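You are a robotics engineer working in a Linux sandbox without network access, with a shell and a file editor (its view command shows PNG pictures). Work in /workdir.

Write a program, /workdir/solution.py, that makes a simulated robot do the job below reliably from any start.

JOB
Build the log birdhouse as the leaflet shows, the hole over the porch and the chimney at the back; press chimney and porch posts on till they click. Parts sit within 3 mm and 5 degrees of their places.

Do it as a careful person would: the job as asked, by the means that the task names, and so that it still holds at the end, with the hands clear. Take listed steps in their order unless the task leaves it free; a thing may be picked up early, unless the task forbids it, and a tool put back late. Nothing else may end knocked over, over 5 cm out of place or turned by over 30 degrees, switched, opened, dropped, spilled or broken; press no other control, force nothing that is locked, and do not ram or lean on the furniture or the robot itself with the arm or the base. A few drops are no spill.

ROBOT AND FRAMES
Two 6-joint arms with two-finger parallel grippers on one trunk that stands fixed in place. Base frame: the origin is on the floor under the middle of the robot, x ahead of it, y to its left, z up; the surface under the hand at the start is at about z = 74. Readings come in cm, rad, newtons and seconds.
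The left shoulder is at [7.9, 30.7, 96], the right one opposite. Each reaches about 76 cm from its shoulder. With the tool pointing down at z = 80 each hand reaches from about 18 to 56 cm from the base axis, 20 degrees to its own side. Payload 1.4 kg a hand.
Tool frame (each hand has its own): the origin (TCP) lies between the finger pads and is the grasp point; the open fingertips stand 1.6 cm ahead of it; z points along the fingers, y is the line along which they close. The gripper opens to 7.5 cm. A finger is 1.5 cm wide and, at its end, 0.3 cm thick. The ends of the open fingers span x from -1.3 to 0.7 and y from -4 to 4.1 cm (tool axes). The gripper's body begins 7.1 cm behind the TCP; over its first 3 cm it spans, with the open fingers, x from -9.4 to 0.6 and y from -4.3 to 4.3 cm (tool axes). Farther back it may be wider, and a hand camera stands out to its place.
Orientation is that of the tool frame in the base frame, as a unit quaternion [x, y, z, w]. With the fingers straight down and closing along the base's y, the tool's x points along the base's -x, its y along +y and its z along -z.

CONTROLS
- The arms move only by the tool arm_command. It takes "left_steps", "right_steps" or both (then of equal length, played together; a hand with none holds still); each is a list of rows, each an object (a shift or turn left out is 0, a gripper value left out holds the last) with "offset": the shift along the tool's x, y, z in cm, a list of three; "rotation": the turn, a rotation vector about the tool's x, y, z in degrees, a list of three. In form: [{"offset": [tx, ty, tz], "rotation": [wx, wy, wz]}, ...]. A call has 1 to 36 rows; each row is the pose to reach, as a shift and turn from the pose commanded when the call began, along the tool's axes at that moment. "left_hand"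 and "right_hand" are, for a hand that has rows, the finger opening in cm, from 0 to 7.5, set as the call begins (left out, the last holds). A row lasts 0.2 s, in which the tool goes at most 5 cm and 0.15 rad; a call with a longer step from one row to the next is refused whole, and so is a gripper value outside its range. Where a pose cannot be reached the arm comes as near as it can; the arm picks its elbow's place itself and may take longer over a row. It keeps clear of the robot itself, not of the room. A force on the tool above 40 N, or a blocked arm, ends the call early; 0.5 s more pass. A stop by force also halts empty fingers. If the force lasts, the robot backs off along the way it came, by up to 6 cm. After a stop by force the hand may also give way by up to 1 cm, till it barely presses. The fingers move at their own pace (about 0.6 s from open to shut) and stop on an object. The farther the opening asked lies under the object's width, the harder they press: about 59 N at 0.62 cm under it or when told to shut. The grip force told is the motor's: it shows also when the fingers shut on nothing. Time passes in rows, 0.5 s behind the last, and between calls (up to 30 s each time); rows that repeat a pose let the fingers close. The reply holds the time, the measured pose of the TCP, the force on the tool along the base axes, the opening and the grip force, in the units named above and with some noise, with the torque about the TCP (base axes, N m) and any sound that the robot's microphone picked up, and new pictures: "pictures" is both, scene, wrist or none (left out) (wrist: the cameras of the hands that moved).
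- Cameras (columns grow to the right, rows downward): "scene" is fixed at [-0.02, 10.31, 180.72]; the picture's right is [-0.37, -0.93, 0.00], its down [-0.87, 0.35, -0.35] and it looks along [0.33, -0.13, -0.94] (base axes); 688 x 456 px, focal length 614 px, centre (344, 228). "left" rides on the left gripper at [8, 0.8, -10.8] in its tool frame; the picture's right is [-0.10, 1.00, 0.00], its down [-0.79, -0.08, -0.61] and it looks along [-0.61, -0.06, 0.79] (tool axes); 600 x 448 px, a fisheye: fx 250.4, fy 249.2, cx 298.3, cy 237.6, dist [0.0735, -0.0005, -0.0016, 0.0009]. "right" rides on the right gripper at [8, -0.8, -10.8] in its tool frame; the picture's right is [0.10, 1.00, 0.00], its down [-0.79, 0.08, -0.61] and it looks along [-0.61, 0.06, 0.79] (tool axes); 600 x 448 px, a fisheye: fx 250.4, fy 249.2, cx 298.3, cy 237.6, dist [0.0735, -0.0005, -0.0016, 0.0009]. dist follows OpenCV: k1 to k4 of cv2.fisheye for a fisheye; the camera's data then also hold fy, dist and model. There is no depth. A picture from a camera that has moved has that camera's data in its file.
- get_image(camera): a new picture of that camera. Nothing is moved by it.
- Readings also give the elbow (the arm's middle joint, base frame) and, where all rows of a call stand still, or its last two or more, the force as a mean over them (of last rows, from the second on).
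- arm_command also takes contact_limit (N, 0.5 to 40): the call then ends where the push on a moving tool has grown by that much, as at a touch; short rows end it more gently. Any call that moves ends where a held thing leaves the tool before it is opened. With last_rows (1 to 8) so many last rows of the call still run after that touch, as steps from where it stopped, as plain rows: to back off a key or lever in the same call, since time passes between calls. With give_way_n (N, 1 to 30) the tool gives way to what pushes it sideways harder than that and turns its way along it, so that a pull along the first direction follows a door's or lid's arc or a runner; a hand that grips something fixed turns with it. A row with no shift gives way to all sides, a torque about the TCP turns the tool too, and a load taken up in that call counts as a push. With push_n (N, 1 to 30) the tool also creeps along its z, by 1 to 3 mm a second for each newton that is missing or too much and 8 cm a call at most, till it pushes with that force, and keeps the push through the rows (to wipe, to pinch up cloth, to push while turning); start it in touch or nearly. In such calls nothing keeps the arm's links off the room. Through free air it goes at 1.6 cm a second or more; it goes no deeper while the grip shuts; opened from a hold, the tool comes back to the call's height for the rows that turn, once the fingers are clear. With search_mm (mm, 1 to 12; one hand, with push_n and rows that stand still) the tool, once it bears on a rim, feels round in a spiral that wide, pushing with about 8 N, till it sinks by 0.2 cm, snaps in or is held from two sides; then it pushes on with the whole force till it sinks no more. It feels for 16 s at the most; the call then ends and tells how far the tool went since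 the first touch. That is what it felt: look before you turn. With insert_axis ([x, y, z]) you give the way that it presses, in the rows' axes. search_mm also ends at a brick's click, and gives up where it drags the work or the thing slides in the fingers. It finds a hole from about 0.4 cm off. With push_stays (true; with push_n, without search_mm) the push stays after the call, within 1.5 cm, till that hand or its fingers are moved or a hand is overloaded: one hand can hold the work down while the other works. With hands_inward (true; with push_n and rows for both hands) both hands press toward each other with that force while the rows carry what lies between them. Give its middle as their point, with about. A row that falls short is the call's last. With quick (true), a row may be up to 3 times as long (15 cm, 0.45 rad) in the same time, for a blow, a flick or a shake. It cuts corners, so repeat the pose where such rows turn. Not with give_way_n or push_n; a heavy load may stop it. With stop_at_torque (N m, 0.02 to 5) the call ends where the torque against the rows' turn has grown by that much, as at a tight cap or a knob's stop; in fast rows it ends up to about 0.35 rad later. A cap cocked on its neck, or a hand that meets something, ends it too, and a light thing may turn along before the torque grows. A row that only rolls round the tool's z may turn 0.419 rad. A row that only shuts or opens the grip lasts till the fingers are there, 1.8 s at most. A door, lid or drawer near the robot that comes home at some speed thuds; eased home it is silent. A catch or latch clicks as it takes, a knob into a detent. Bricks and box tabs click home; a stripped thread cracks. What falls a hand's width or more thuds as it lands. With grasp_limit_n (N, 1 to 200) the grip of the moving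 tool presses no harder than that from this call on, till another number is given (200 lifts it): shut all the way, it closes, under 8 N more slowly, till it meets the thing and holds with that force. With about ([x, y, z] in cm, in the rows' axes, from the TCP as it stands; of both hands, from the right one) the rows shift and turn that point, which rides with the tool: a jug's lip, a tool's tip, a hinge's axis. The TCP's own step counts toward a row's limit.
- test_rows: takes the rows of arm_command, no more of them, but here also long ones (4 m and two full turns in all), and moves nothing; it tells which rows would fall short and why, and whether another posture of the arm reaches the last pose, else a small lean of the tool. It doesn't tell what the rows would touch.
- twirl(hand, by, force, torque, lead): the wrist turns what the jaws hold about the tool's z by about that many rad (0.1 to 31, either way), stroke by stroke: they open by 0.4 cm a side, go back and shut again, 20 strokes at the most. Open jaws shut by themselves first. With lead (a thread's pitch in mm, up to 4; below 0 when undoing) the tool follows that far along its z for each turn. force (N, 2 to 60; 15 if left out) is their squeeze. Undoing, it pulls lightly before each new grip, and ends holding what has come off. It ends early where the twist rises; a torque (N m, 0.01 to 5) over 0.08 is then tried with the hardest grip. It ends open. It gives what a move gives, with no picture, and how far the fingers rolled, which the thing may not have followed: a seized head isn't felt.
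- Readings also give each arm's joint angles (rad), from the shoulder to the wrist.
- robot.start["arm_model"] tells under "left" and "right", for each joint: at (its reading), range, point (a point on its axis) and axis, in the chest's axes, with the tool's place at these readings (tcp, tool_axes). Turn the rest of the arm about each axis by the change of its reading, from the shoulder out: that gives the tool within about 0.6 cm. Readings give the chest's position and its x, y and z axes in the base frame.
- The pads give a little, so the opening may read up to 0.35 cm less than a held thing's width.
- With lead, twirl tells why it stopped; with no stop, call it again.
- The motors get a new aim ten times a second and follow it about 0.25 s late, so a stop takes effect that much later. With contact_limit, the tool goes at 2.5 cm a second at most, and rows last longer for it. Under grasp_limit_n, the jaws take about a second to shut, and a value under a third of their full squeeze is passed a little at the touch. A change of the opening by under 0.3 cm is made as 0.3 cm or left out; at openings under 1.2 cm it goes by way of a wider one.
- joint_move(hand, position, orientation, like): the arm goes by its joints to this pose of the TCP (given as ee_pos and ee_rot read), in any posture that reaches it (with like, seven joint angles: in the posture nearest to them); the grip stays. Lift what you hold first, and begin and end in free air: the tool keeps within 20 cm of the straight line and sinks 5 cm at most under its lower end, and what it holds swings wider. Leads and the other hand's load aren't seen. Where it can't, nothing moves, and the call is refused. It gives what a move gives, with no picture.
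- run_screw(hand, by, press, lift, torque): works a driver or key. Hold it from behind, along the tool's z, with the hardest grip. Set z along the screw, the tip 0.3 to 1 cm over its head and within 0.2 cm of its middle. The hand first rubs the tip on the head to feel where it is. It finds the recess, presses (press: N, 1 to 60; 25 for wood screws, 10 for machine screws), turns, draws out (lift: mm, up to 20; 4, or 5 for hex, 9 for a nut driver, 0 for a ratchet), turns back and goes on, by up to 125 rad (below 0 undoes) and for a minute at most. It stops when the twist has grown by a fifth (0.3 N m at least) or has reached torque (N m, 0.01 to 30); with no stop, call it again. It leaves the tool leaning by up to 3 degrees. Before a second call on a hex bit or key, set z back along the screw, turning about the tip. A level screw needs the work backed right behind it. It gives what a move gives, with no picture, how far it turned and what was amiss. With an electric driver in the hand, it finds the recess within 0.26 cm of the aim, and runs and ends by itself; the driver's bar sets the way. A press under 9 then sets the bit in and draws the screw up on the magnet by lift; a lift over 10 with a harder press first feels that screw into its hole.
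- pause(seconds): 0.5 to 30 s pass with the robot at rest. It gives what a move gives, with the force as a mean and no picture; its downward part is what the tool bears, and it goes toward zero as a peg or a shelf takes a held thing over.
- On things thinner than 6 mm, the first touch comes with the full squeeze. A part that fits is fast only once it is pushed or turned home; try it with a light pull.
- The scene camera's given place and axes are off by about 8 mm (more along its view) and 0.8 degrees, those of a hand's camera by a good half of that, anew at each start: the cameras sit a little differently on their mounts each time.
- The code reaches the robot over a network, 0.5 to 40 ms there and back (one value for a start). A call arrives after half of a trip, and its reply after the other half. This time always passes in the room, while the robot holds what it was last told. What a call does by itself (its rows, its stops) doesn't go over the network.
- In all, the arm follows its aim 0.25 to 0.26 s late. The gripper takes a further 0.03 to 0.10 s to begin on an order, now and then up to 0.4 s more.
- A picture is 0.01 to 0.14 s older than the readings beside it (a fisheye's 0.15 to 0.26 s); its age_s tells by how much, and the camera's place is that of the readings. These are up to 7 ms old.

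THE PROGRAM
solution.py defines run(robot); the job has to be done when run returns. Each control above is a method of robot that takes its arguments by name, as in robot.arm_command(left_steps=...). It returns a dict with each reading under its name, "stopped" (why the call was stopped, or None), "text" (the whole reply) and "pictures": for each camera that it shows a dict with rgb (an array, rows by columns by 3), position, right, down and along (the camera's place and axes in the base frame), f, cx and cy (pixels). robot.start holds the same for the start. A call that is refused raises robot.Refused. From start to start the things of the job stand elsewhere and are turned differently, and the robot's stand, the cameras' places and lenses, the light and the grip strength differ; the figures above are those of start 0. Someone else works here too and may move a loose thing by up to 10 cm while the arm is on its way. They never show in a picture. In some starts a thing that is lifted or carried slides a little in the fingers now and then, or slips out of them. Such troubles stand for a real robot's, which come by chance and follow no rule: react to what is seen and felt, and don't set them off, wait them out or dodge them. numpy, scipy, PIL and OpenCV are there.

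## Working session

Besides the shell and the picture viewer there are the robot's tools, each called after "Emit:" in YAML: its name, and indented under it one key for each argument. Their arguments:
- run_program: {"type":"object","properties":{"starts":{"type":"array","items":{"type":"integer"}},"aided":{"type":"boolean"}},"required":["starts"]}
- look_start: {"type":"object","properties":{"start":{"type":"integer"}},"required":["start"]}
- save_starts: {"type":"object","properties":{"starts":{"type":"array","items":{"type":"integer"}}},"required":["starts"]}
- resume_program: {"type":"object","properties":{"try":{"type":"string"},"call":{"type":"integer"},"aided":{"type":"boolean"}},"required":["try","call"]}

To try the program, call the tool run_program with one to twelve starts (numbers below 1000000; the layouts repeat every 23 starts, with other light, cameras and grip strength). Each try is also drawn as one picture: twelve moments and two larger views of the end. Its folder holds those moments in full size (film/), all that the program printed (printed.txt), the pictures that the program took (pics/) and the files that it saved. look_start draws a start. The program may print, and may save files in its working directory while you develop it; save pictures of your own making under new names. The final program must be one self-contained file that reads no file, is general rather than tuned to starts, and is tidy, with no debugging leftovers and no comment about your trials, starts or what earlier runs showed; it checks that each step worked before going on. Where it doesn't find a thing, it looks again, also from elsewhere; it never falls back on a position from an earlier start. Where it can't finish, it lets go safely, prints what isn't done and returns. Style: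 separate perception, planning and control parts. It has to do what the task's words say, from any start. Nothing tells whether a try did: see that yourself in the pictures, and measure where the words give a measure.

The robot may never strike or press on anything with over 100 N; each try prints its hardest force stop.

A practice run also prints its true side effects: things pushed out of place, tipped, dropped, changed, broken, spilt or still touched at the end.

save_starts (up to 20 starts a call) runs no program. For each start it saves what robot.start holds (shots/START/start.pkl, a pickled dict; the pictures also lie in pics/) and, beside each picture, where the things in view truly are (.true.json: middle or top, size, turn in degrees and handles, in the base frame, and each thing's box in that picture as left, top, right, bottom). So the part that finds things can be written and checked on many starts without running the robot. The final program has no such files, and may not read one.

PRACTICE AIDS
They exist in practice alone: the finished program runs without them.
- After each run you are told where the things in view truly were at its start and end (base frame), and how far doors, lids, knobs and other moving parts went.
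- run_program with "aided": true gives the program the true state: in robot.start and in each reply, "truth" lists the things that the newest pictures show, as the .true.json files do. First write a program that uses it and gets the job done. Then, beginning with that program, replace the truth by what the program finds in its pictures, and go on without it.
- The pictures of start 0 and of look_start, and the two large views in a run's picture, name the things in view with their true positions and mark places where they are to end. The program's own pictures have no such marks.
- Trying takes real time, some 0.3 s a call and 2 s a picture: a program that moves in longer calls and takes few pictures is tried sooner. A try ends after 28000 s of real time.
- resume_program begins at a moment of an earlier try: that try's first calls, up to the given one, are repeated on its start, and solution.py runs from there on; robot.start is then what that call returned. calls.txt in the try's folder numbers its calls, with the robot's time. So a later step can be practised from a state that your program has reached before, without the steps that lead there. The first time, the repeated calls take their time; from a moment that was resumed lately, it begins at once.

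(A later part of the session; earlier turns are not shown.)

```bash
cd /workdir; sed -n 1,500p src/40_perception.py
```

```text
# =============================================================================
# Perception: pictures, edge fits, finding parts, and calibration
# =============================================================================

def ramp(value, low, high):
    return np.clip((value - low) / (high - low), 0, 1)


def sample(image, pixels, how=cv2.INTER_LINEAR):
    """Image values at a 2-D array of pixel positions; zero outside."""
    return cv2.remap(image, np.ascontiguousarray(pixels, np.float32), None, how)


class View:
    """A fisheye picture of a wrist camera, with the pose of the camera and its hand."""

    def __init__(self, model, reply, picture):
        self.model, self.opening = model, reply[model.side + "_width"]
        self.read = read_pose(reply, model.side)
        self.given_mount = inverse(self.read) @ camera_pose(picture)
        self.focal = np.array([picture["f"], picture["fy"]])
        self.centre = np.array([picture["cx"], picture["cy"]]) - 0.5
        self.distortion = np.r_[np.array(picture["dist"])[::-1], 1]
        self.rgb = picture["rgb"]
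        red, green, blue = np.moveaxis(self.rgb.astype(np.float32), 2, 0)
        tones = np.dstack([(red + green + blue) / 3, red - blue, 1.5 * green - 0.75 * (red + blue)])
        self.tones = cv2.GaussianBlur(tones, (0, 0), 0.6)
        self.wobble = np.zeros(6)
        self._colours = None
        self.place()
        self.open = self._open_pixels()

    def camera_for(self, errors):
        return self.model.true_pose(self.read, errors) @ self.given_mount @ self.model.mount_error(errors)

    def place(self):
        self.camera = self.camera_for(self.model.errors) @ from_twist(self.wobble)
        self.tool = self.camera @ inverse(self.given_mount @ self.model.mount_error())
        self.eye = self.camera[:3, 3]

    def pixels_of(self, local):
        """Pixel positions of points in the camera's frame."""
        across = np.hypot(local[..., X], local[..., Y]) + 1e-9
        angle = np.arctan2(across, local[..., Z])
        scale = angle * np.polyval(self.distortion, angle * angle) / across
        return local[..., :2] * scale[..., None] * self.focal + self.centre

    def project(self, points):
        return self.pixels_of((points - self.eye) @ self.camera[:3, :3])

    def _open_pixels(self):
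        """Mask of the pixels inside the lens that the hand does not cover."""
        mask = np.zeros(self.rgb.shape[:2], np.uint8)
        cv2.circle(mask, tuple(int(c) for c in self.centre), 296, 1, -1)
        for piece in hand_pieces(self.opening):
            points = (piece[:, None] + piece[None]).reshape(-1, 3) / 2
            outline = cv2.convexHull(self.project(apply(self.tool, points)).round().astype(np.int32))
            cv2.fillConvexPoly(mask, outline, 0)
        return cv2.erode(mask, np.ones((7, 7)), borderValue=0).astype(np.float32)

    def shows(self, points):
        """Which points fall on open pixels."""
        if not len(points):
            return np.zeros(0, bool)
        return sample(self.open, self.project(points)[None], cv2.INTER_NEAREST)[0] > 0

    @property
    def colours(self):
        """How warm, green, bright, brick red and unlike the table each pixel is, from 0 to 1."""
        if self._colours is None:
            self._colours = self._classify()
        return self._colours

    def _classify(self):
        smooth = cv2.GaussianBlur(self.rgb.astype(np.float32), (0, 0), 0.8)
        red, green, blue = np.moveaxis(np.log(smooth + 15) - 0.6 * np.log(268 - smooth), 2, 0)
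        tint = np.dstack([red - blue, green - (red + blue) / 2, (red + green + blue) / 3])
        spots = np.array(list(itertools.product(np.arange(30, 62), np.arange(-45, 46), [TABLE])))
        spots = self.project(spots[self.shows(spots)])
        spots = spots[np.unique(spots // 8, axis=0, return_index=True)[1]]
        seen = sample(tint, spots[None])[0] if len(spots) > 50 else tint[self.open > 0]
        table = np.median(seen[seen[:, 0] <= np.median(seen[:, 0])], axis=0)
        tint[..., 2] -= table[2]
        tint[..., :2] -= table[:2] * np.exp(0.5 * np.minimum(tint[..., 2:], 0))
        bare = (np.abs(tint) < (0.22, 0.08, 0.5)).all(2) * self.open
        local = cv2.resize(np.dstack([tint * bare[..., None], bare]), None, fx=0.25, fy=0.25,
                           interpolation=cv2.INTER_AREA)
        local = cv2.resize(cv2.GaussianBlur(local, (0, 0), 6), self.open.shape[::-1])
        warmth, greenness, light = np.moveaxis(tint - local[..., :3] / (local[..., 3:] + 0.02), 2, 0)
        green = ramp(greenness - 0.3 * np.maximum(warmth, 0), 0.12, 0.24) * (1 - ramp(light, 0.9, 1.3))
        warm, bright = ramp(warmth, 0.18, 0.34), ramp(light, 0.2, 0.45)
        solid = np.maximum.reduce([warm, green, bright])
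        red = ramp(-greenness - 0.15 * warmth, 0.04, 0.11) * ramp(warmth, 0.1, 0.25)
        red = cv2.morphologyEx(red, cv2.MORPH_CLOSE, cv2.getStructuringElement(cv2.MORPH_ELLIPSE, (7, 7)))
        return np.dstack([np.maximum(warm, bright) * (1 - green), green, bright * (1 - ramp(warmth, 0.3, 0.6)),
                          red, solid]).astype(np.float32)

    def hidden(self, points, things, own=None):
        """Which points lie behind any of the things."""
        hidden = np.zeros(len(points), bool)
        for thing in things:
            into, rest = inverse(thing.pose), np.flatnonzero(~hidden)
            grow, short = (-0.01, 0.05) if thing is own else (0.04, 0.3)
            hidden[rest] = thing.shape.hides(apply(into, self.eye), apply(into, points[rest]), grow, short)
        return hidden


class Edges:
    """Model edge points of one rigid body that a view should show, and where it shows them."""

    def __init__(self, view, points, tangents, clarity=1.0):
        self.view, self.points, self.tangents, self.clarity = view, points, tangents, clarity

    @classmethod
    def of(cls, view, body, others):
        """The edges of a body, which is a list of things; the first one gives the frame."""
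        points, tangents, clarity = [], [], []
        for thing in body:
            shape = thing.shape
            toward = unit(apply(inverse(thing.pose), view.eye) - shape.points)
            facing = np.sort([(toward * shape.left).sum(1), (toward * shape.right).sum(1)], axis=0)
            keep = np.flatnonzero((facing[1] > 0) & ((facing[0] <= 0) | shape.sharp & (facing[0] > 0.25)))
            keep = keep[view.shows(apply(thing.pose, shape.points[keep]))]
            keep = keep[norm(apply(thing.pose, shape.points[keep]) - view.eye) > 8]
            keep = keep[~view.hidden(apply(thing.pose, shape.points[keep]), list(body) + list(others), thing)]
            local = inverse(body[0].pose) @ thing.pose
            points.append(apply(local, shape.points[keep]))
            tangents.append(shape.tangents[keep] @ local[:3, :3].T)
            clarity.append(shape.clarity[keep])
        return cls(view, np.vstack(points), np.vstack(tangents), np.concatenate(clarity))

    def search(self, relative, reach):
        """Finds the picture's edge near each point, for the body at a pose in the camera's frame."""
        expected = self.view.pixels_of(apply(relative, self.points))
        stretch = 100 * (self.view.pixels_of(apply(relative, self.points + 0.01 * self.tangents)) - expected)
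        along, self.weights = unit(stretch), self.clarity * np.clip(norm(stretch) / 2.5, 0.4, 3)
        self.normals = along[:, ::-1] * (-1, 1)
        offsets = np.arange(-reach - 1.5, reach + 1.6, 0.5)
        slope = self._slopes(expected, along, offsets)
        before, here, after = slope[:, :-2], slope[:, 1:-1], slope[:, 2:]
        merit = here * (here >= before) * (here > after) * np.exp(-0.5 * (offsets[2:-2] / (0.62 * reach)) ** 2)
        best = np.arange(len(merit)), merit.argmax(1)
        bend = np.minimum(before[best] - 2 * here[best] + after[best], -1e-3)
        found = offsets[2:-2][best[1]] + np.clip(0.25 * (before[best] - after[best]) / bend, -0.5, 0.5)
        self.pixels = expected + found[:, None] * self.normals
        self.strength = np.where(merit[best] > 0, here[best], 0)

    def _slopes(self, pixels, along, offsets):
        lines = pixels[:, None] + offsets[:, None] * self.normals[:, None]
        profile = sum(sample(self.view.tones, lines + side * along[:, None], cv2.INTER_CUBIC)
                      for side in (-1.2, 0, 1.2)) / 3
        return norm(profile[:, 2:] - profile[:, :-2])

    def misses(self, relative):
        return ((self.pixels - self.view.pixels_of(apply(relative, self.points))) * self.normals).sum(1)

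    def jacobian(self, relative):
        """Pixels that each point moves across its edge for a twist of the body."""
        steps = relative @ pose(p=1e-3 * np.eye(4, 3))
        across = (self.view.pixels_of(apply(steps, self.points)) * self.normals).sum(2)
        slopes = (across[:3] - across[3]).T * 1e3
        return np.c_[slopes, np.cross(self.points, slopes)]

    def equations(self, relative, tolerance):
        """Normal equations for a twist of the body, with far misses weighted down."""
        miss, jacobian = self.misses(relative), self.jacobian(relative)
        weight = 0.8 * self.weights * ramp(self.strength, 3, 25) ** 2 / (1 + (miss / tolerance) ** 2) ** 2
        return jacobian.T * weight @ jacobian, jacobian.T @ (weight * miss)

    def agreement(self, relative):
        """From 0 to 1 for each point: how surely the picture has an edge there."""
        return ramp(self.strength, 4, 12) * (1 - ramp(np.abs(self.misses(relative)), 0.7, 1.5))


class Outline(Edges):
    """Edges that are only sought where a large convex thing ends and the table begins."""

    def _slopes(self, pixels, along, offsets):
        outward = np.sign(((pixels - (pixels.min(0) + pixels.max(0)) / 2) * self.normals).sum(1))[:, None]

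        def solid(distances):
            return np.mean([sample(self.view.colours, pixels[:, None] + (offsets[1:-1] + d * outward)[..., None]
                                   * self.normals[:, None])[..., SOLID] for d in distances], axis=0)

        return 40 * np.maximum(solid((-1, -3, -6, -10, -15)) - solid((1, 2, 3)) - 0.4, 0)


class Mortar(Edges):
    """The pale joints between a chimney's bricks, which show its distance and tilt better than its outline does."""

    @classmethod
    def of(cls, view, body, others):
        eye = apply(inverse(body[0].pose), view.eye)
        faces = [face for face in turn(Z, np.arange(4) * np.pi / 2) if unit(eye - BRICK_FACE * face[:, X]) @ face[:, X] > 0.35]
        lines = np.array([MORTAR_LINES @ face.T for face in faces]).reshape(-1, 2, 3)
        lines = lines[view.shows(apply(body[0].pose, lines[:, 0]))]
        return cls(view, lines[:, 0], lines[:, 1])

    def _slopes(self, pixels, along, offsets):
        def paleness(across):
            lines = pixels[:, None] + (offsets[1:-1, None] + across) * self.normals[:, None]
            return sum(sample(self.view.tones, lines + side * along[:, None], cv2.INTER_CUBIC)
                       for side in (-1, 0, 1)) @ (1, -0.3, 0)

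        return np.maximum(paleness(0) - (paleness(-2.5) + paleness(2.5)) / 2, 0)


COARSE, MEDIUM, FINE = (10, 7, 5, 3, 2, 2), (5, 3, 2, 2), (3, 2, 2)
ON_TABLE = np.array([1.0, 1.0, 0.08, 0.15 * DEG, 0.15 * DEG, 10 * DEG])
FREE = np.array([1.0, 1.0, 1.0, 3 * DEG, 3 * DEG, 5 * DEG])
PROPPED = np.array([1.2, 1.2, 0.8, 6 * DEG, 6 * DEG, 8 * DEG])
NEARBY = np.array([0.3, 0.3, 0.2, 0.4 * DEG, 0.4 * DEG, 1 * DEG])
PLAY = np.array([0.07, 0.07, 0.04, 0.12 * DEG, 0.12 * DEG, 0.3 * DEG])
IN_HAND = np.array([0.25, 0.05, 0.25, 0.7 * DEG, 2 * DEG, 0.7 * DEG])
SLID = np.array([0.9, 0.07, 0.6, 1 * DEG, 12 * DEG, 1 * DEG])
WOBBLE = np.array([0.04] * 3 + [0.07 * DEG] * 3)


class Fit:
    """Moves a body from its given pose till its edges lie on those of the views.

    The spread tells how far it may be off, along and about the axes of a frame.
    The support is the share of its expected edges that the pictures confirm.
    While that is poor, the fit starts again from other poses.
    """

    def __init__(self, views, body, others=(), spread=ON_TABLE, reaches=MEDIUM, frame=None, restarts=0,
                 enough=0.82, finder=Edges):
        self.start = body[0].pose
        into_axes = adjoint(inverse(pose(p=self.start[:3, 3]) if frame is None else frame) @ self.start)
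        self.prior = into_axes.T / spread ** 2 @ into_axes
        self.edges = [e for e in (finder.of(view, body, others) for view in views) if len(e.points) >= 8]
        self.count = sum(len(edges.points) for edges in self.edges)
        best = self._descend(self.start, reaches)
        if restarts and self.edges:
            best = self._descend(self._improve(best, restarts, enough)[1], (2,))
        self.support, self.pose = best

    def _improve(self, best, restarts, enough):
        """Tries steps that move the edges by a few pixels, and now and then a fresh start."""
        jacobian = np.vstack([edges.jacobian(self.relative(edges)) for edges in self.edges])
        visible = jacobian.T @ jacobian / len(jacobian)
        near, far = (np.linalg.cholesky(np.linalg.inv(m)) for m in (2 * self.prior + visible / 6, 1.5 * self.prior))
        for number, kick in enumerate(np.random.default_rng(0).normal(size=(restarts, 6))):
            if best[0] > enough:
                break
            if number % 3 == 2:
                result = self._descend(self.start @ from_twist(far @ kick), COARSE)
            else:
                result = self._descend(best[1] @ from_twist(near @ kick), MEDIUM)
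            best = max(best, result, key=self._merit)
        return best

    def _merit(self, result):
        support, where = result
        offset = to_twist(inverse(self.start) @ where)
        return support - 0.03 * np.log1p(offset @ self.prior @ offset / 4)

    def _descend(self, start, reaches):
        self.pose = start
        for reach in reaches:
            for edges in self.edges:
                edges.search(self.relative(edges), reach)
            for _ in range(2):
                stiffness, pull = self.prior, -self.prior @ to_twist(inverse(self.start) @ self.pose)
                for edges in self.edges:
                    matrix, vector = self._equations(edges, 0.4 * reach, shaky=len(self.edges) > 1)
                    stiffness, pull = stiffness + matrix, pull + vector
                self.pose = self.pose @ from_twist(np.linalg.solve(stiffness, pull))
        confirmed = sum(edges.weights @ edges.agreement(self.relative(edges)) for edges in self.edges)
        return confirmed / (sum(edges.weights.sum() for edges in self.edges) + 5), self.pose

    def relative(self, edges):
        return inverse(edges.view.camera) @ self.pose

    def _equations(self, edges, tolerance, shaky):
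        matrix, vector = edges.equations(self.relative(edges), tolerance)
        if not shaky:
            return matrix, vector
        carry = adjoint(inverse(self.relative(edges)))
        soften = np.linalg.inv(np.eye(6) + matrix @ (carry * WOBBLE ** 2) @ carry.T)
        return soften @ matrix, soften @ vector


class RedPatch:
    """The brick red that one view shows about a chimney's place, on a level grid through its middle."""

    BRICKS, CAP = (Shape([piece], step=2) for piece in CHIMNEY_SHAPE.pieces)

    def __init__(self, view, chimney, others):
        offsets = np.array(list(itertools.product(np.arange(-6.5, 6.6, 0.2), repeat=2)))
        cells = chimney.middle + np.insert(offsets[norm(offsets) < 6.5], Z, 0, axis=1)
        cells = cells[view.shows(cells)]
        self.eye, self.cells = view.eye, cells[~view.hidden(cells + 0.3 * (cells - view.eye), others)]
        self.red = sample(view.colours, view.project(self.cells)[None])[0, :, RED] if len(self.cells) else np.zeros(0)
        self.shows_bricks = self.red.sum() > 30

    def _covered(self, where):
        eye, beyond = (apply(inverse(where), p) for p in (self.eye, self.cells + 0.5 * (self.cells - self.eye)))
        covered = self.BRICKS.hides(eye, beyond, 0, 0)
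        if eye[Z] > self.CAP.low[Z]:
            covered[covered] = ~self.CAP.hides(eye, beyond[covered], 0, 0)
        return covered

    def match(self, where):
        """Shifts a chimney onto the red; returns how well its bricks then cover that, and its pose."""
        covered = self._covered(where)
        for _ in range(2):
            if self.shows_bricks and covered.any():
                where = pose(p=np.average(self.cells, 0, self.red) - self.cells[covered].mean(0)) @ where
                covered = self._covered(where)
        return (self.red[covered].sum() + 8) / (np.maximum(self.red, covered).sum() + 8), where


class BrickMatch:
    """Places a chimney on the table so that its bricks cover the red in the views, most exactly in the first.

    Its edges would not serve: the mortar has stronger ones, and the cap may be as grey as the table.
    One view alone may not tell where the cap is.
    """

    def __init__(self, views, chimney, others):
        self.patches = sorted((RedPatch(view, chimney, others) for view in views), key=lambda p: not p.shows_bricks)
        self.count, self.support, self.pose = sum(len(p.cells) for p in self.patches) // 20, 0.0, chimney.pose
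        if not any(patch.shows_bricks for patch in self.patches):
            return
        flat = pose(p=np.r_[chimney.middle[:2], TABLE])
        starts = [flat @ spin(Z, yaw * DEG) @ rests[0] for rests, span in zip(CHIMNEY.rests, (360, 90))
                  for yaw in range(0, span, 15)]

        def merit(result):
            return result[0] + 0.015 * result[1][:3, Z] @ chimney.pose[:3, Z]

        best = max(map(self._match, starts), key=merit)
        for step in np.array([7, 4, 2]) * DEG:
            turned_a_bit = (turned_about_middle(chimney.at(best[1]), side * step).pose for side in (1, 0, -1))
            best = max(map(self._match, turned_a_bit), key=merit)
        self.support = best[0]
        self.pose = min(best[1] @ CHIMNEY.symmetries, key=lambda where: gap(where, chimney.pose)[1])

    def _match(self, start):
        cover, where = self.patches[0].match(start)
        further = [patch.match(where) for patch in self.patches[1:]]
        return np.mean([cover] + [share - 0.06 * max(gap(where, there)[0] - 0.7, 0) for share, there in further]), where


def best_views(views, thing, others, count):
    """The views that show a thing largest and most fully."""
    probes = apply(thing.pose, thing.kind.hull.points[::3])
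    probes += 0.15 * (thing.middle - probes)
    rated = []
    for view in views:
        shown = view.shows(probes)
        if shown.mean() > 0.3:
            shown[shown] = ~view.hidden(probes[shown], others)
            offset = view.eye - thing.middle
            rated.append((shown.mean() ** 2 * (0.3 + unit(offset)[Z]) / norm(offset) ** 2, view))
    return [view for merit, view in sorted(rated, key=lambda r: -r[0])[:count] if merit > 0]


def seen_near(views, thing, others):
    return any(norm(view.eye - thing.middle) < 26 + thing.shape.radius for view in best_views(views, thing, others, 3))


def colour_share(views, thing, others=()):
    """How much of what the views show at a thing's place has its colour."""
    probes = apply(thing.pose, thing.kind.hull.points)
    probes += 0.3 * (probes.mean(0) - probes)
    values = [np.zeros(1)]
    for view in views:
        shown = probes[view.shows(probes)]
        shown = shown[~view.hidden(shown, others)]
        if len(shown):
            values.append(sample(view.colours, view.project(shown)[None])[0, :, thing.kind.colour])
    return np.concatenate(values).mean()


class Map:
    """What the views show at a few heights over the table, as seen from above."""

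    CELL, HEIGHTS = 0.4, (1.0, 3.5, 6.0)

    def __init__(self, views, others=(), low=(12, -64), high=(80, 60), heights=HEIGHTS):
        xs, ys = (np.arange(a, b, self.CELL) for a, b in zip(low, high))
        self.cells = np.stack(np.meshgrid(xs, ys, indexing="ij"), -1)
        self.heights = heights
        masks = [self._mask(view, others) for view in views]
        self.layers = [self._layer(views, masks, TABLE + height) for height in heights]

    @staticmethod
    def _mask(view, others):
        mask = view.open.copy()
        for piece in (apply(thing.pose, p) for thing in others for p in thing.shape.pieces):
            if apply(inverse(view.camera), piece)[:, Z].min() > 0:
                cv2.fillConvexPoly(mask, cv2.convexHull(view.project(piece).round().astype(np.int32)), 0)
        return mask

    def _layer(self, views, masks, z):
        points = np.insert(self.cells, Z, z, axis=-1)
        total, weights = 0.7e-3, 1e-3
        for view, mask in zip(views, masks):
            pixels, offset = view.project(points), view.eye - points
            weight = (sample(mask, pixels) * (30 / norm(offset)) ** 2 * unit(offset)[..., Z] ** 2)[..., None]
            total, weights = total + weight * sample(view.colours, pixels), weights + weight
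        return ramp(total / weights, 0.45, 0.92).astype(np.float32)

    def candidates(self, kind, rest, area=True):
        """Yields the matches (score, pose on the table) of a kind in a resting pose within an area, best first."""
        reach = int(kind.hull.radius / self.CELL) + 4
        grid = np.stack(np.meshgrid(*[np.arange(-reach, reach + 1) * self.CELL] * 2, indexing="ij"), -1)
        yaws = np.arange(0, np.pi, (15 if kind.hull.radius < 4 else 6) * DEG)
        scores = np.array([self._match(kind, spin(Z, yaw) @ rest, grid) for yaw in yaws])
        best = np.where(area, scores.max(0), -1)
        while True:
            cell = np.unravel_index(best.argmax(), best.shape)
            where = pose(turn(Z, yaws[scores[:, cell[0], cell[1]].argmax()]), np.r_[self.cells[cell], TABLE])
            yield best[cell], where
            best[self.under(Thing(kind, where @ rest), 1.2)] = -1

    def under(self, thing, margin):
        """Mask of the cells that a thing stands on."""
        points = np.insert(self.cells.reshape(-1, 2), Z, TABLE + self.heights[0], axis=1)
        near = thing.kind.hull.distance(apply(inverse(thing.pose), points), margin + 0.1) < margin
        return near.reshape(self.cells.shape[:2])

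    def erase(self, thing):
        self.layers[0][self.under(thing, 0.4)] = 0

    def _match(self, kind, where, grid):
        distances = [kind.hull.distance(apply(inverse(where), np.insert(grid.reshape(-1, 2), Z, z, axis=1)), 3)
                     .reshape(grid.shape[:2]) for z in self.heights]
        inside = [(d < -0.1) / (np.array(distances) < -0.1).sum() for d in distances]
        around = [(d > 0.35) & (distances[0] < 1.1) for d in distances]
        shares = np.array([0.7, 0.2, 0.1][:len(self.heights)])
        score = 0
        for layer, body, ring, share in zip(self.layers, inside, around, shares / shares.sum()):
            for channel, kernel in ((kind.colour, body), (SOLID, -share * ring / ring.sum())):
                if kernel.any():
                    score = score + cv2.filter2D(layer[..., channel], -1, kernel, borderType=cv2.BORDER_CONSTANT)
        return score


class Ground:
    """The table top: how far it surely reaches, where foreign things stand, and where a part may stray to."""

    FOREIGN_HEIGHT = 22.0

    def __init__(self, views, things):
        chart = Map(views, things, heights=(0.3,))
        self.origin, self.size = chart.cells[0, 0], chart.cells.shape[:2]
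        feet = np.vstack([apply(thing.pose, thing.shape.corners) for thing in things])[:, :2]
        sides = ConvexHull(np.vstack([feet, feet + (40, 0)])).equations
        self.inside = -(chart.cells @ sides[:, :2].T + sides[:, 2]).max(-1)
        solid = (chart.layers[0][..., SOLID] > 0.65) & (self.field(things) > 0.8)
        solid = (solid & (chart.cells[..., X] > feet[:, X].min() + 1)).astype(np.uint8)
        solid = cv2.morphologyEx(solid, cv2.MORPH_OPEN, np.ones((2, 2)))
        self.foreign = self._distances(1 - solid) - self._distances(solid)
        self.stray_area = (self.inside > -14) & (self.foreign > 0.6) | (len(things) <= len(SEATS))
        _, _, stats, centres = cv2.connectedComponentsWithStats(solid)
        areas, places = stats[1:, cv2.CC_STAT_AREA] * Map.CELL ** 2, self.origin + centres[1:, ::-1] * Map.CELL
        self.blobs = [(area, np.r_[place, TABLE + 1]) for area, place in zip(areas, places) if area > 2]

    @staticmethod
    def _distances(mask):
        return np.minimum(cv2.distanceTransform(mask, cv2.DIST_L2, 5) * Map.CELL, 50)

    def _cells(self, points):
        return ((points[..., :2] - self.origin) / Map.CELL).round().astype(np.int32)

    def field(self, things):
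        """Each cell's distance from the things, as seen from above."""
        free = np.ones(self.size, np.uint8)
        for thing in things:
            corners = self._cells(apply(thing.pose, thing.shape.corners))
            cv2.fillConvexPoly(free, cv2.convexHull(np.ascontiguousarray(corners[:, ::-1])), 0)
        return self._distances(free)

    def lookup(self, field, points):
        return field[tuple(np.moveaxis(np.clip(self._cells(points), 0, np.array(self.size) - 1), -1, 0))]

    def from_foreign(self, points):
        return np.maximum(self.lookup(self.foreign, points), points[..., Z] - TABLE - self.FOREIGN_HEIGHT)


def rest_of(thing):
    """The way of resting on the table that is nearest to the thing's pose."""
    rests = np.array(list(itertools.chain(*thing.kind.rests)))[:, None] @ thing.kind.symmetries
    return max(rests.reshape(-1, 4, 4), key=lambda rest: rest[Z, :3] @ thing.pose[Z, :3])


def level(thing):
    """The pose of the thing resting on the table that is nearest to its own."""
    rest = rest_of(thing)
    flat = thing.pose @ inverse(rest)
    return pose(turn(Z, heading(flat)), (flat[X, 3], flat[Y, 3], TABLE)) @ rest


def overlap(a, b):
    """Whether two things would take up the same room."""
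    probes = [apply(inverse(q.pose) @ p.pose, (p.kind.hull.points + p.kind.hull.points.mean(0)) / 2)
```

```bash
cd /workdir; sed -n 500,990p src/40_perception.py
```

```text
    probes = [apply(inverse(q.pose) @ p.pose, (p.kind.hull.points + p.kind.hull.points.mean(0)) / 2)
              for p, q in ((a, b), (b, a))]
    return min(b.kind.hull.distance(probes[0], 1).min(), a.kind.hull.distance(probes[1], 1).min()) < 0


def touching(thing, others, margin):
    points = apply(thing.pose, thing.shape.points)
    return any(other.shape.distance(apply(inverse(other.pose), points), margin + 1).min() < margin for other in others)


def find_parts(views, wanted, known, ground=None):
    """Finds loose parts on the table, large ones first; wanted counts them by kind.

    If the ground is known, the parts have strayed and may lie in any way.
    Returns the sure finds, and the doubtful ones in the order in which they deserve a closer look.
    """
    chart, found, doubtful, sought = Map(views, known), [], [], Counter(wanted)
    sought[BACK_GABLE] += sought.pop(FRONT_GABLE, 0)

    def missing(kind):
        return sum(thing.kind is kind for thing in found) < sought[kind]

    def is_free(thing):
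        return not any(overlap(thing, other) for other in found + list(known))

    for thing in known:
        chart.erase(thing)
    for kind in sorted(+sought, key=lambda k: -k.shape.radius):
        candidates = chart.candidates(kind, kind.rests[0][0], ground is None or ground.stray_area)
        for score, where in itertools.islice(candidates, sought[kind] + 8):
            if score < (0.12 if kind in STUBS else 0.2) or not missing(kind):
                break
            guesses, others = [Thing(kind, where @ rest) for rest in kind.rests[0]], found + list(known)
            thing = {CHIMNEY: confirm_chimney, POST: confirm_post}.get(kind, confirm)(views, guesses, others)
            if ground and thing.support < 0.88 and kind not in STUBS:
                thing = confirm_fallen(views, thing, where, others)
            if ground and thing.support < 0.88 and not seen_near(views, thing, others):
                thing.support = min(thing.support, 0.65)
            thing.merit = thing.support + 0.5 * score
            if thing.support > 0.8 and score > 0.5 and is_free(thing):
                found.append(thing)
                chart.erase(thing)
            else:
                doubtful.append(thing)
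    doubtful.sort(key=lambda thing: -thing.merit)
    for thing in doubtful:
        if thing.support > 0.66 and missing(thing.kind) and is_free(thing):
            found.append(thing)
    doubtful = [thing for thing in doubtful if missing(thing.kind) and is_free(thing)]
    sure = [thing for thing in found if settle_details(views, thing, wanted, found + list(known))]
    sure = [thing for thing in sure if sum(other.kind is thing.kind for other in sure) <= wanted[thing.kind]]
    return sure, [thing for thing in found if thing not in sure] + doubtful


def likely_places(ground, doubtful, wanted, known):
    """Where to look for parts that are wanted: at doubtful finds, and at unexplained patches of about their size."""
    areas = [np.prod(np.sort(kind.shape.high - kind.shape.low)[1:]) for kind in wanted]
    patches = [place for area, place in ground.blobs if 0.25 * min(areas) < area < 3 * max(areas)]
    places = [(2 * thing.support, thing.middle) for thing in doubtful if thing.support > 0.38]
    places += [(1.0, place) for place in patches]
    middles = np.array([thing.middle for thing in known])
    places.sort(key=lambda lead: norm(middles - lead[1]).min() / 25 - lead[0])
    return [place for _, place in places if abs(place[Y]) < 58 and place[X] < 76]


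def settle_details(views, thing, wanted, others):
    """Tells which gable it is and which way round the roof stands; False if the views leave that open."""
    others = [other for other in others if other is not thing]
    if thing.kind in GABLES:
        kinds = [kind for kind in GABLES if wanted[kind]]
        if len(kinds) > 1:
            hole = entrance_evidence(views, thing, others)
            if hole is None:
                return False
            kinds = [FRONT_GABLE if hole > 0.4 else BACK_GABLE]
        thing.kind, thing.shape = kinds[0], kinds[0].shape
    elif thing.kind is ROOF:
        peg = peg_evidence(views, thing, others)
        thing.pose = thing.pose @ HALF_TURN if peg < 0 else thing.pose
        return abs(peg) > 0.15
    return True


def peg_evidence(views, roof, others):
    """How much brighter the place of the roof's light peg looks than the same place at the other end."""
    ends = np.array([[(0, end * CHIMNEY_Y + y, RIDGE + 0.6) for y in (-0.15, 0, 0.15)] for end in (1, -1)])
    contrasts = []
    for view in best_views(views, roof, others, 6):
        points = apply(Fit([view], [roof], others, NEARBY, FINE).pose, ends.reshape(-1, 3))
        if view.shows(points).all():
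            here, there = sample(view.tones, view.project(points).reshape(2, 3, 2))[..., 0].mean(1)
            contrasts.append(np.log((here + 10) / (there + 10)))
    return np.mean(contrasts) if contrasts else 0.0


def entrance_evidence(views, gable, others):
    """How much of an entrance hole's rim the views confirm on a gable; None if none shows its face."""
    trial, scores = Thing(FRONT_GABLE, gable.pose), []
    for view in views:
        if abs(unit(view.eye - gable.middle) @ gable.pose[:3, Y]) > 0.35 and norm(view.eye - gable.middle) < 50:
            fit = Fit([view], [trial], others, NEARBY, FINE)
            for edges in fit.edges if fit.support > 0.4 else ():
                on_rim = norm(edges.points[:, [X, Z]] - (0, 2.8)) < 1.5
                if on_rim.sum() > 18:
                    scores.append(edges.agreement(fit.relative(edges))[on_rim].mean())
    return np.median(scores) if scores else None


def fit_part(views, thing, others, spread, reaches=COARSE[1:]):
    """Fits a part. A log is also tried one notch's edge farther along, where it looks much the same."""
    best = Fit(views, [thing], others, spread, reaches, restarts=3)
    if thing.kind in LOGS and best.support < 0.93:
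        shifted = [Fit(views, [thing.at(best.pose @ shift(x))], others, spread) for x in (1.1, -1.1)]
        best = max([best] + shifted, key=lambda fit: fit.support)
    return best


def support_for(views, thing, others):
    """How well the views confirm a thing, when each camera may be a little off."""
    fits = [sight_part(view, thing, others) if thing.kind in STUBS else
            Fit([view], [thing], others, NEARBY * 1.3, MEDIUM, restarts=6) for view in views]
    return sum(fit.support * fit.count for fit in fits) / (sum(fit.count for fit in fits) + 1)


def other_length(views, log, others):
    """The log of the other length, flush with this one at one end, if the views show rather that; else None."""
    kind = next(kind for kind in LOGS if kind.colour == log.kind.colour and kind is not log.kind)
    extra = LONG_SHAPE.high[X] - SHORT_SHAPE.high[X]
    fit = max((Fit(views, [Thing(kind, log.pose @ shift(x))], others) for x in (extra, -extra)),
              key=lambda fit: fit.support)
    rival = Thing(kind, fit.pose if log.propped else level(Thing(kind, fit.pose)))
    return rival if fit.support > 0.5 and support_for(views, rival, others) > support_for(views, log, others) else None


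def confirm_chimney(views, guesses, others):
    fit = BrickMatch(best_views(views, guesses[0], others, 3), guesses[0], others)
    thing = guesses[0].at(fit.pose)
    thing.support = fit.support
    return thing


def confirm_post(views, guesses, others):
    """Fits a post in each of its best views alone, as they may disagree by more than it is thick."""
    chosen = best_views(views, guesses[0], others, 3)
    fits = [max((sight_part(view, guess, others) for guess in guesses), key=lambda fit: fit.support) for view in chosen]
    thing = guesses[0].at(level(guesses[0].at(fits[0].pose)) if fits else guesses[0].pose)
    agreeing = [fit.support * (norm(thing.at(fit.pose).middle - thing.middle) < 1.8) for fit in fits]
    coloured = fits and colour_share(chosen[:1], thing, others) > 0.4
    thing.support = min(agreeing[0], max(agreeing[1:], default=0.7) + 0.05) if coloured else 0
    return thing


def confirm(views, guesses, others):
    """Fits each guess at one thing on the table and returns the best, with its support.

    A tall thing hides the table behind it, so it may stand nearer than it seemed.
    """
    chosen, height = best_views(views, guesses[0], others, 3), guesses[0].middle[Z] - TABLE
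    nearer = unit(sum((view.eye - guesses[0].middle) * (1, 1, 0) for view in chosen) + np.zeros(3))
    spread, fits = ON_TABLE * np.r_[0.7, 0.7, 1, 1, 1, 0.7], []
    for step in np.arange(0, 0.7 * height, 1.3):
        if not fits or max(fit.support for fit in fits) < 0.66:
            fits += [fit_part(chosen, guess.at(pose(p=step * nearer) @ guess.pose), others, spread) for guess in guesses]
    best = max(fits, key=lambda fit: fit.support + 0.05 * fit.pose[Z, Z])
    thing = guesses[0].at(level(guesses[0].at(best.pose)))
    return rate(chosen, thing, others, best.support)


def confirm_fallen(views, thing, where, others):
    """The thing, or a better fit at the same place with the thing rolled over or propped on one of the others."""
    guesses = [thing.at(where @ rest) for rest in itertools.chain(*thing.kind.rests)]
    if thing.kind in LOGS:
        thing = max(thing, confirm(views, guesses[1:], others), key=lambda t: t.support)
    if thing.support < 0.8 and touching(guesses[0], others, 0.5):
        thing = max(thing, confirm_propped(views, guesses, others), key=lambda t: t.support)
    return thing


def confirm_propped(views, guesses, others):
    """Like confirm, for a thing that may rest on one of the others; that takes two near views."""
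    chosen = [view for view in best_views(views, guesses[0], others, 3) if norm(view.eye - guesses[0].middle) < 40]
    fits = [Fit(chosen, [guess.at(raised(guess.pose, rise))], others, PROPPED, (20, 14) + COARSE, restarts=9)
            for guess in guesses for rise in (0.8, 2.0)]
    best = max(fits, key=lambda fit: fit.support)
    best = fit_part(chosen, guesses[0].at(best.pose), others, PROPPED, MEDIUM)
    thing = guesses[0].at(best.pose)
    thing.propped = thing.middle[Z] > thing.at(level(thing)).middle[Z] + 0.4 and touching(thing, others, 0.6)
    return rate(chosen, thing, others, best.support * thing.propped * (len(chosen) > 1))


def rate(views, thing, others, support):
    """Gives a thing the support of its fit, unless its colour or its length is wrong."""
    thing.support = support if colour_share(views, thing, others) > 0.4 else 0
    if 0.4 < thing.support < 0.8:
        thing.support = max(thing.support, support_for(views, thing, others) - 0.05)
    if thing.kind in LOGS and 0.5 < thing.support < 0.92 and other_length(views, thing, others):
        thing.support = 0
    return thing


def register(view, things):
    """Corrects a view's camera pose, from scratch, by the known things; tells whether that worked."""
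    view.wobble = np.zeros(6)
    view.place()
    near = sorted((t for t in things if view.shows(t.middle[None])[0]), key=lambda t: norm(t.middle - view.eye))[:7]
    if len(near) < 2:
        return False
    fit = Fit([view], near, [t for t in things if t not in near], NEARBY * 2, COARSE[1:], restarts=6)
    if fit.support > 0.6:
        view.wobble = to_twist(inverse(view.camera) @ near[0].pose @ inverse(fit.pose) @ view.camera)
        view.place()
    return fit.support > 0.6


def has_gone(view, thing, others):
    """Whether a view clearly shows bare table where a thing was, or not the edges of a tall one."""
    probes = apply(thing.pose, thing.kind.hull.points)
    probes = probes + 0.3 * (probes.mean(0) - probes)
    shown = probes[view.shows(probes)]
    shown = shown[~view.hidden(shown, others)]
    if norm(thing.middle - view.eye) > 35 or len(shown) < 0.6 * len(probes):
        return False
    if thing.kind is CHIMNEY and end_on(view.eye, thing):
        return False
    if sample(view.colours, view.project(shown)[None])[0, :, SOLID].mean() < 0.3:
        return thing.kind in STUBS or sight_part(view, thing, others).support < 0.6
    tall_and_near = thing.kind in GABLES + [ROOF] and norm(thing.middle - view.eye) < 28
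    return tall_and_near and sight_part(view, thing, others).support < 0.35


def turned_about_middle(thing, angle):
    """The thing, turned about the vertical where it lies."""
    return thing.at(pose(p=thing.middle) @ spin(Z, angle) @ pose(p=-thing.middle) @ thing.pose)


def end_on(eye, thing):
    """Whether a chimney or post shows one of its ends to an eye, rather than its side."""
    return abs(unit(eye - thing.middle) @ thing.pose[:3, Z]) > 0.55


def complements(eye, other, chimney):
    """Whether an eye sees a chimney from another side than the other one, and one of them sees an end of it."""
    apart = unit(eye - chimney.middle) @ unit(other - chimney.middle) < 0.8
    return apart and (end_on(other, chimney) or end_on(eye + (0, 0, 4), chimney))


def sight_part(view, thing, others):
    """Fits a loose part in a close view.

    A log may also have rolled over; a post may have turned, or lie the other way round, which shows on its side.
    """
    def fit(guess):
        return fit_part([view], guess, others, NEARBY * (2, 2, 0.8, 1, 1, 4), COARSE)

    if thing.kind is CHIMNEY:
        return BrickMatch([view], thing, others)
    best = fit(thing)
    if thing.kind in LOGS:
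        flat = level(thing) @ inverse(rest_of(thing))
        rests = sorted((min(rest @ thing.kind.symmetries, key=lambda r: gap(flat @ r, thing.pose)[1])
                        for rest in itertools.chain(*LOG_RESTS)), key=lambda r: gap(flat @ r, thing.pose)[1])
        for rest, aside in itertools.product(rests, (0.0, 0.8, -0.8)):
            other = fit(thing.at(flat @ shift(y=aside) @ rest)) if best.support < 0.8 else best
            best = other if other.support > best.support + 0.04 else best
    if thing.kind is not POST or thing.pose[Z, Z] > 0.7:
        return best
    for angle in np.array([18, -18, 35, -35]) * DEG if best.support < 0.7 else ():
        best = max(best, fit(turned_about_middle(thing, angle)), key=lambda f: f.support)
    if end_on(view.eye, thing.at(best.pose)):
        return best
    return max(best, fit(turned_about_middle(thing.at(best.pose), np.pi)), key=lambda f: f.support)


def sight_held(view, held):
    """Fits the part in the hand; unless it is plainly where it was, also as if it had slid."""
    pads, body = view.tool @ shift(z=0.8), [held.at(view.tool @ held.pose)]
    best = Fit([view], body, (), IN_HAND, MEDIUM, pads, restarts=24, enough=0.88)
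    if best.support < 0.76:
        slid = Fit([view], body, (), SLID, (20, 14) + COARSE, pads, restarts=60)
        slid = Fit([view], [held.at(slid.pose)], (), IN_HAND, MEDIUM, pads, restarts=24, enough=0.88)
        best = slid if slid.support > best.support + 0.03 + 7 / (best.count + 1) else best
    if held.kind is CHIMNEY:
        fits = [Fit([view], [held.at(start)], (), SLID * (0.6, 1.4, 0.8, 2, 0.8, 3), (4,) + FINE, pads, restarts=12,
                    enough=0.7, finder=Mortar) for start in (best.pose, body[0].pose)]
        return max((fit for fit in fits if fit.support > 0.55), key=lambda fit: fit.support, default=best)
    return best


def sight_house(view, house, others):
    return Fit([view], house, others, NEARBY * (2, 2, 0.6, 0.6, 0.6, 1.5), (20, 14) + COARSE, restarts=24)


def among_neighbours(view, thing, house, loose):
    """The pose of a thing that a view shows, corrected for how far off the view shows the things right beside it."""
    near = house * touching(thing, house, 2.5) + [t for t in loose if t.kind not in STUBS and touching(thing, [t], 2.5)]
    if near:
        fit = sight_house(view, near, [t for t in house + loose if t not in near] + [thing])
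        corrected = near[0].pose @ inverse(fit.pose) @ thing.pose
        if fit.support > 0.6 and fit.count > 60 and gap(corrected, thing.pose)[0] < 2:
            return corrected
    return thing.pose


def sight_closely(view, thing, others):
    """The pose of one part of a body that has been fitted as a whole; its parts have a little play."""
    fit = Fit([view], [thing], others, PLAY, FINE, frame=pose(p=thing.middle))
    return fit.pose if fit.support > 0.5 else thing.pose


def misfit(thing, goal):
    """How far a thing's farthest end is from where it should be, sideways and upward."""
    half = (thing.shape.high - thing.shape.low) / 2
    reach = half * (half == half.max())
    ends = thing.shape.middle + np.array([reach, -reach]) * 0.7
    offsets = apply(thing.pose, ends) - apply(goal, ends)
    return norm(offsets[:, :2]).max(), offsets[:, Z].max()


def lock_on_floor(view, near, turns):
    """A sure fit of the floor near a pose in a view whose camera may be some degrees off, or None."""
    def fit(start):
        plate = Thing(FLOOR, start)
        plate.shape = FLOOR.hull
        spread = FREE * (3, 3, 3, 0.7, 0.7, 1)
        start = Fit([view], [plate], spread=spread, reaches=(36, 28, 20, 14, 9, 6), finder=Outline).pose
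        start = Fit([view], [Thing(FLOOR, start)], spread=FREE, reaches=COARSE[1:4]).pose
        return Fit([view], [Thing(FLOOR, start)], spread=FREE, restarts=6)

    def starts():
        yield from (near @ rest for rest in turns)
        chart = Map([view], (), near[:2, 3] - 18, near[:2, 3] + 18, heights=(PLATE - 0.3,))
        where = next(chart.candidates(FLOOR, pose()))[1]
        where = min((where @ rest for rest in FLOOR.rests[0]), key=lambda start: gap(start, near)[1])
        yield from (where @ rest for rest in turns)

    return next((f for f in map(fit, starts()) if f.support > 0.72 and f.count > 250), None)


def refind_house(view, house, others):
    """A sure fit of the house in a view, when it may have been shifted and turned a good way; or None."""
    near = house[0].pose
    chart = Map([view], others, near[:2, 3] - 22, near[:2, 3] + 22, heights=(PLATE - 0.3,))
    where = next(chart.candidates(FLOOR, pose()))[1]
    where = min((where @ rest for rest in FLOOR.rests[0]), key=lambda start: gap(start, near)[1])
    nearer = unit((view.eye - where[:3, 3]) * (1, 1, 0))
    for start in [near] + [pose(p=step * nearer) @ where for step in (0, 1.5, 3)]:
        body = [thing.at(start @ inverse(near) @ thing.pose) for thing in house]
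        fit = Fit([view], body, others, ON_TABLE * (2, 2, 2, 2, 2, 1), (20, 14) + COARSE, restarts=12)
        if fit.support > 0.62:
            return fit
    return None


def measure_mount(model, views):
    """Finds the camera's true mount from the fingers; returns the information on it."""
    prior = np.diag(model.SPREAD[model.MOUNT] ** -2)
    fingers = [Edges(view, *finger_edges(view.opening)) for view in views]
    for reach in (14, 10) + COARSE + FINE:
        stiffness, pull = prior, -prior @ model.errors[model.MOUNT]
        for edges in fingers:
            mount = edges.view.given_mount @ model.mount_error()
            edges.search(inverse(mount), reach)
            matrix, vector = edges.equations(inverse(mount), 0.5 * reach)
            carry = adjoint(mount)
            stiffness, pull = stiffness + carry.T @ matrix @ carry, pull - carry.T @ vector
        model.errors[model.MOUNT] += np.linalg.solve(stiffness, pull)
    return stiffness


class Calibration:
    """Fits the arms' errors and the poses of things on the table to what many views show."""

    def __init__(self, models, mount_information):
        self.models, self.size = list(models), len(ArmModel.SPREAD)
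        self.expected = [model.errors.copy() for model in self.models]
        self.priors = [np.diag(ArmModel.SPREAD ** -2) for _ in self.models]
        for prior, information in zip(self.priors, mount_information):
            prior[ArmModel.MOUNT, ArmModel.MOUNT] = information
        self.sightings = []

    def run(self, views):
        """Calibrates on the floor, then on the logs too. Returns the floor, or None if the views disagree."""
        floor = self.start_on_floor(views)
        if floor is None:
            return None
        things = [floor] + find_parts(views, Counter({kind: kind.count for kind in LOGS}), [floor])[0]
        if np.mean([register(view, things) for view in views]) < 0.65:
            return None
        self.refine(views, things, (3, 3, 2, 2))
        return floor

    def start_on_floor(self, views):
        """Finds the floor with each arm and fits both arms to it. Returns it, or None."""
        floors = {}
        for model in self.models * 2:
            if not floors.get(model):
                hints = [floor.pose for floor in floors.values() if floor]
                floors[model] = self._lock_on([view for view in views if view.model is model], hints)
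        if not all(floors.values()):
            return None
        floor = floors[self.models[0]]
        self.sightings = [(view, floor, *rest) for view, _, *rest in self.sightings]
        self.solve(4)
        for view in views:
            view.place()
        return floor

    def _lock_on(self, views, hints):
        chart, before = Map(views, (), (18, -36), (76, 36), heights=(PLATE - 0.3,)), list(self.sightings)
        for where in hints + [where for _, where in itertools.islice(chart.candidates(FLOOR, pose()), 3)]:
            floor, locked = Thing(FLOOR, where), []
            ranked = best_views(views, floor, (), 7)
            for view in ranked + ranked:
                if view in locked:
                    continue
                if not locked and view not in ranked[:5]:
                    break
                view.place()
                fit = lock_on_floor(view, floor.pose, FLOOR.rests[0][:1 if locked else 4])
                if fit:
                    if not locked:
                        floor.pose = level(floor.at(fit.pose))
                    locked.append(view)
                    self.add(floor, fit.edges[0], fit.relative(fit.edges[0]))
                    self.solve(2)
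            if len(locked) >= 3:
                return floor
            self.sightings = list(before)
        return None

    def add(self, thing, edges, relative, tolerance=0.8):
        self.sightings.append((edges.view, thing, relative, *edges.equations(relative, tolerance)))

    def refine(self, views, things, reaches):
        """Looks for the things' edges in all views and fits everything to them, again and again."""
        seen = [(thing, Edges.of(view, [thing], [t for t in things if t is not thing]))
                for view in views for thing in things if norm(thing.middle - view.eye) < 48]
        seen = [(thing, edges) for thing, edges in seen if len(edges.points) > 20]
        for reach in reaches:
            self.sightings = []
            for thing, edges in seen:
                relative = inverse(edges.view.camera) @ thing.pose
                edges.search(relative, reach)
                if reach > 2 or edges.agreement(relative).mean() > 0.35:
                    self.add(thing, edges, relative, 0.4 * reach)
            self.solve(1)

    def solve(self, rounds):
        views = list(dict.fromkeys(s[0] for s in self.sightings))
        things = list(dict.fromkeys(s[1] for s in self.sightings))
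        sizes = [self.size] * len(self.models) + [6] * len(views) + [3] * len(things)
        index = dict(zip(self.models + views + things, np.split(np.arange(sum(sizes)), np.cumsum(sizes)[:-1])))
        for _ in range(rounds):
            step = np.linalg.solve(*self._equations(views, things, index, sum(sizes)))
            for model in self.models:
                model.errors += step[index[model]]
            for view in views:
                view.wobble += step[index[view]]
                view.place()
            for thing in things:
                x, y, yaw = step[index[thing]]
                thing.pose = pose(turn(Z, yaw) @ thing.pose[:3, :3], thing.pose[:3, 3] + (x, y, 0))

    def _equations(self, views, things, index, size):
        stiffness, pull = np.eye(size) * 1e-2, np.zeros(size)

        def add(keys, jacobian, matrix, vector):
            where = np.concatenate([index[key] for key in keys])
            stiffness[np.ix_(where, where)] += jacobian.T @ matrix @ jacobian
            pull[where] += jacobian.T @ vector

        for model, prior, expected in zip(self.models, self.priors, self.expected):
            add([model], np.eye(self.size), prior, prior @ (expected - model.errors))
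        slopes = {}
        for view in views:
            weight = np.diag(WOBBLE ** -2) / (1 + ((view.wobble / WOBBLE) ** 2).sum() / 40)
            add([view], np.eye(6), weight, -weight @ view.wobble)
            cameras = np.array([view.camera_for(view.model.errors + 1e-5 * e) for e in np.eye(self.size + 1, self.size)])
            slopes[view] = np.c_[to_twist(inverse(cameras[-1]) @ cameras[:-1]).T * 1e5, np.eye(6)]
        for view, thing, seen, matrix, vector in self.sightings:
            relative = inverse(view.camera) @ thing.pose
            jacobian = np.c_[-adjoint(inverse(relative)) @ slopes[view],
                             adjoint(pose(thing.pose[:3, :3].T))[:, [0, 1, 5]]]
            add([view.model, view, thing], jacobian, matrix, vector - matrix @ to_twist(inverse(seen) @ relative))
        return stiffness, pull
```

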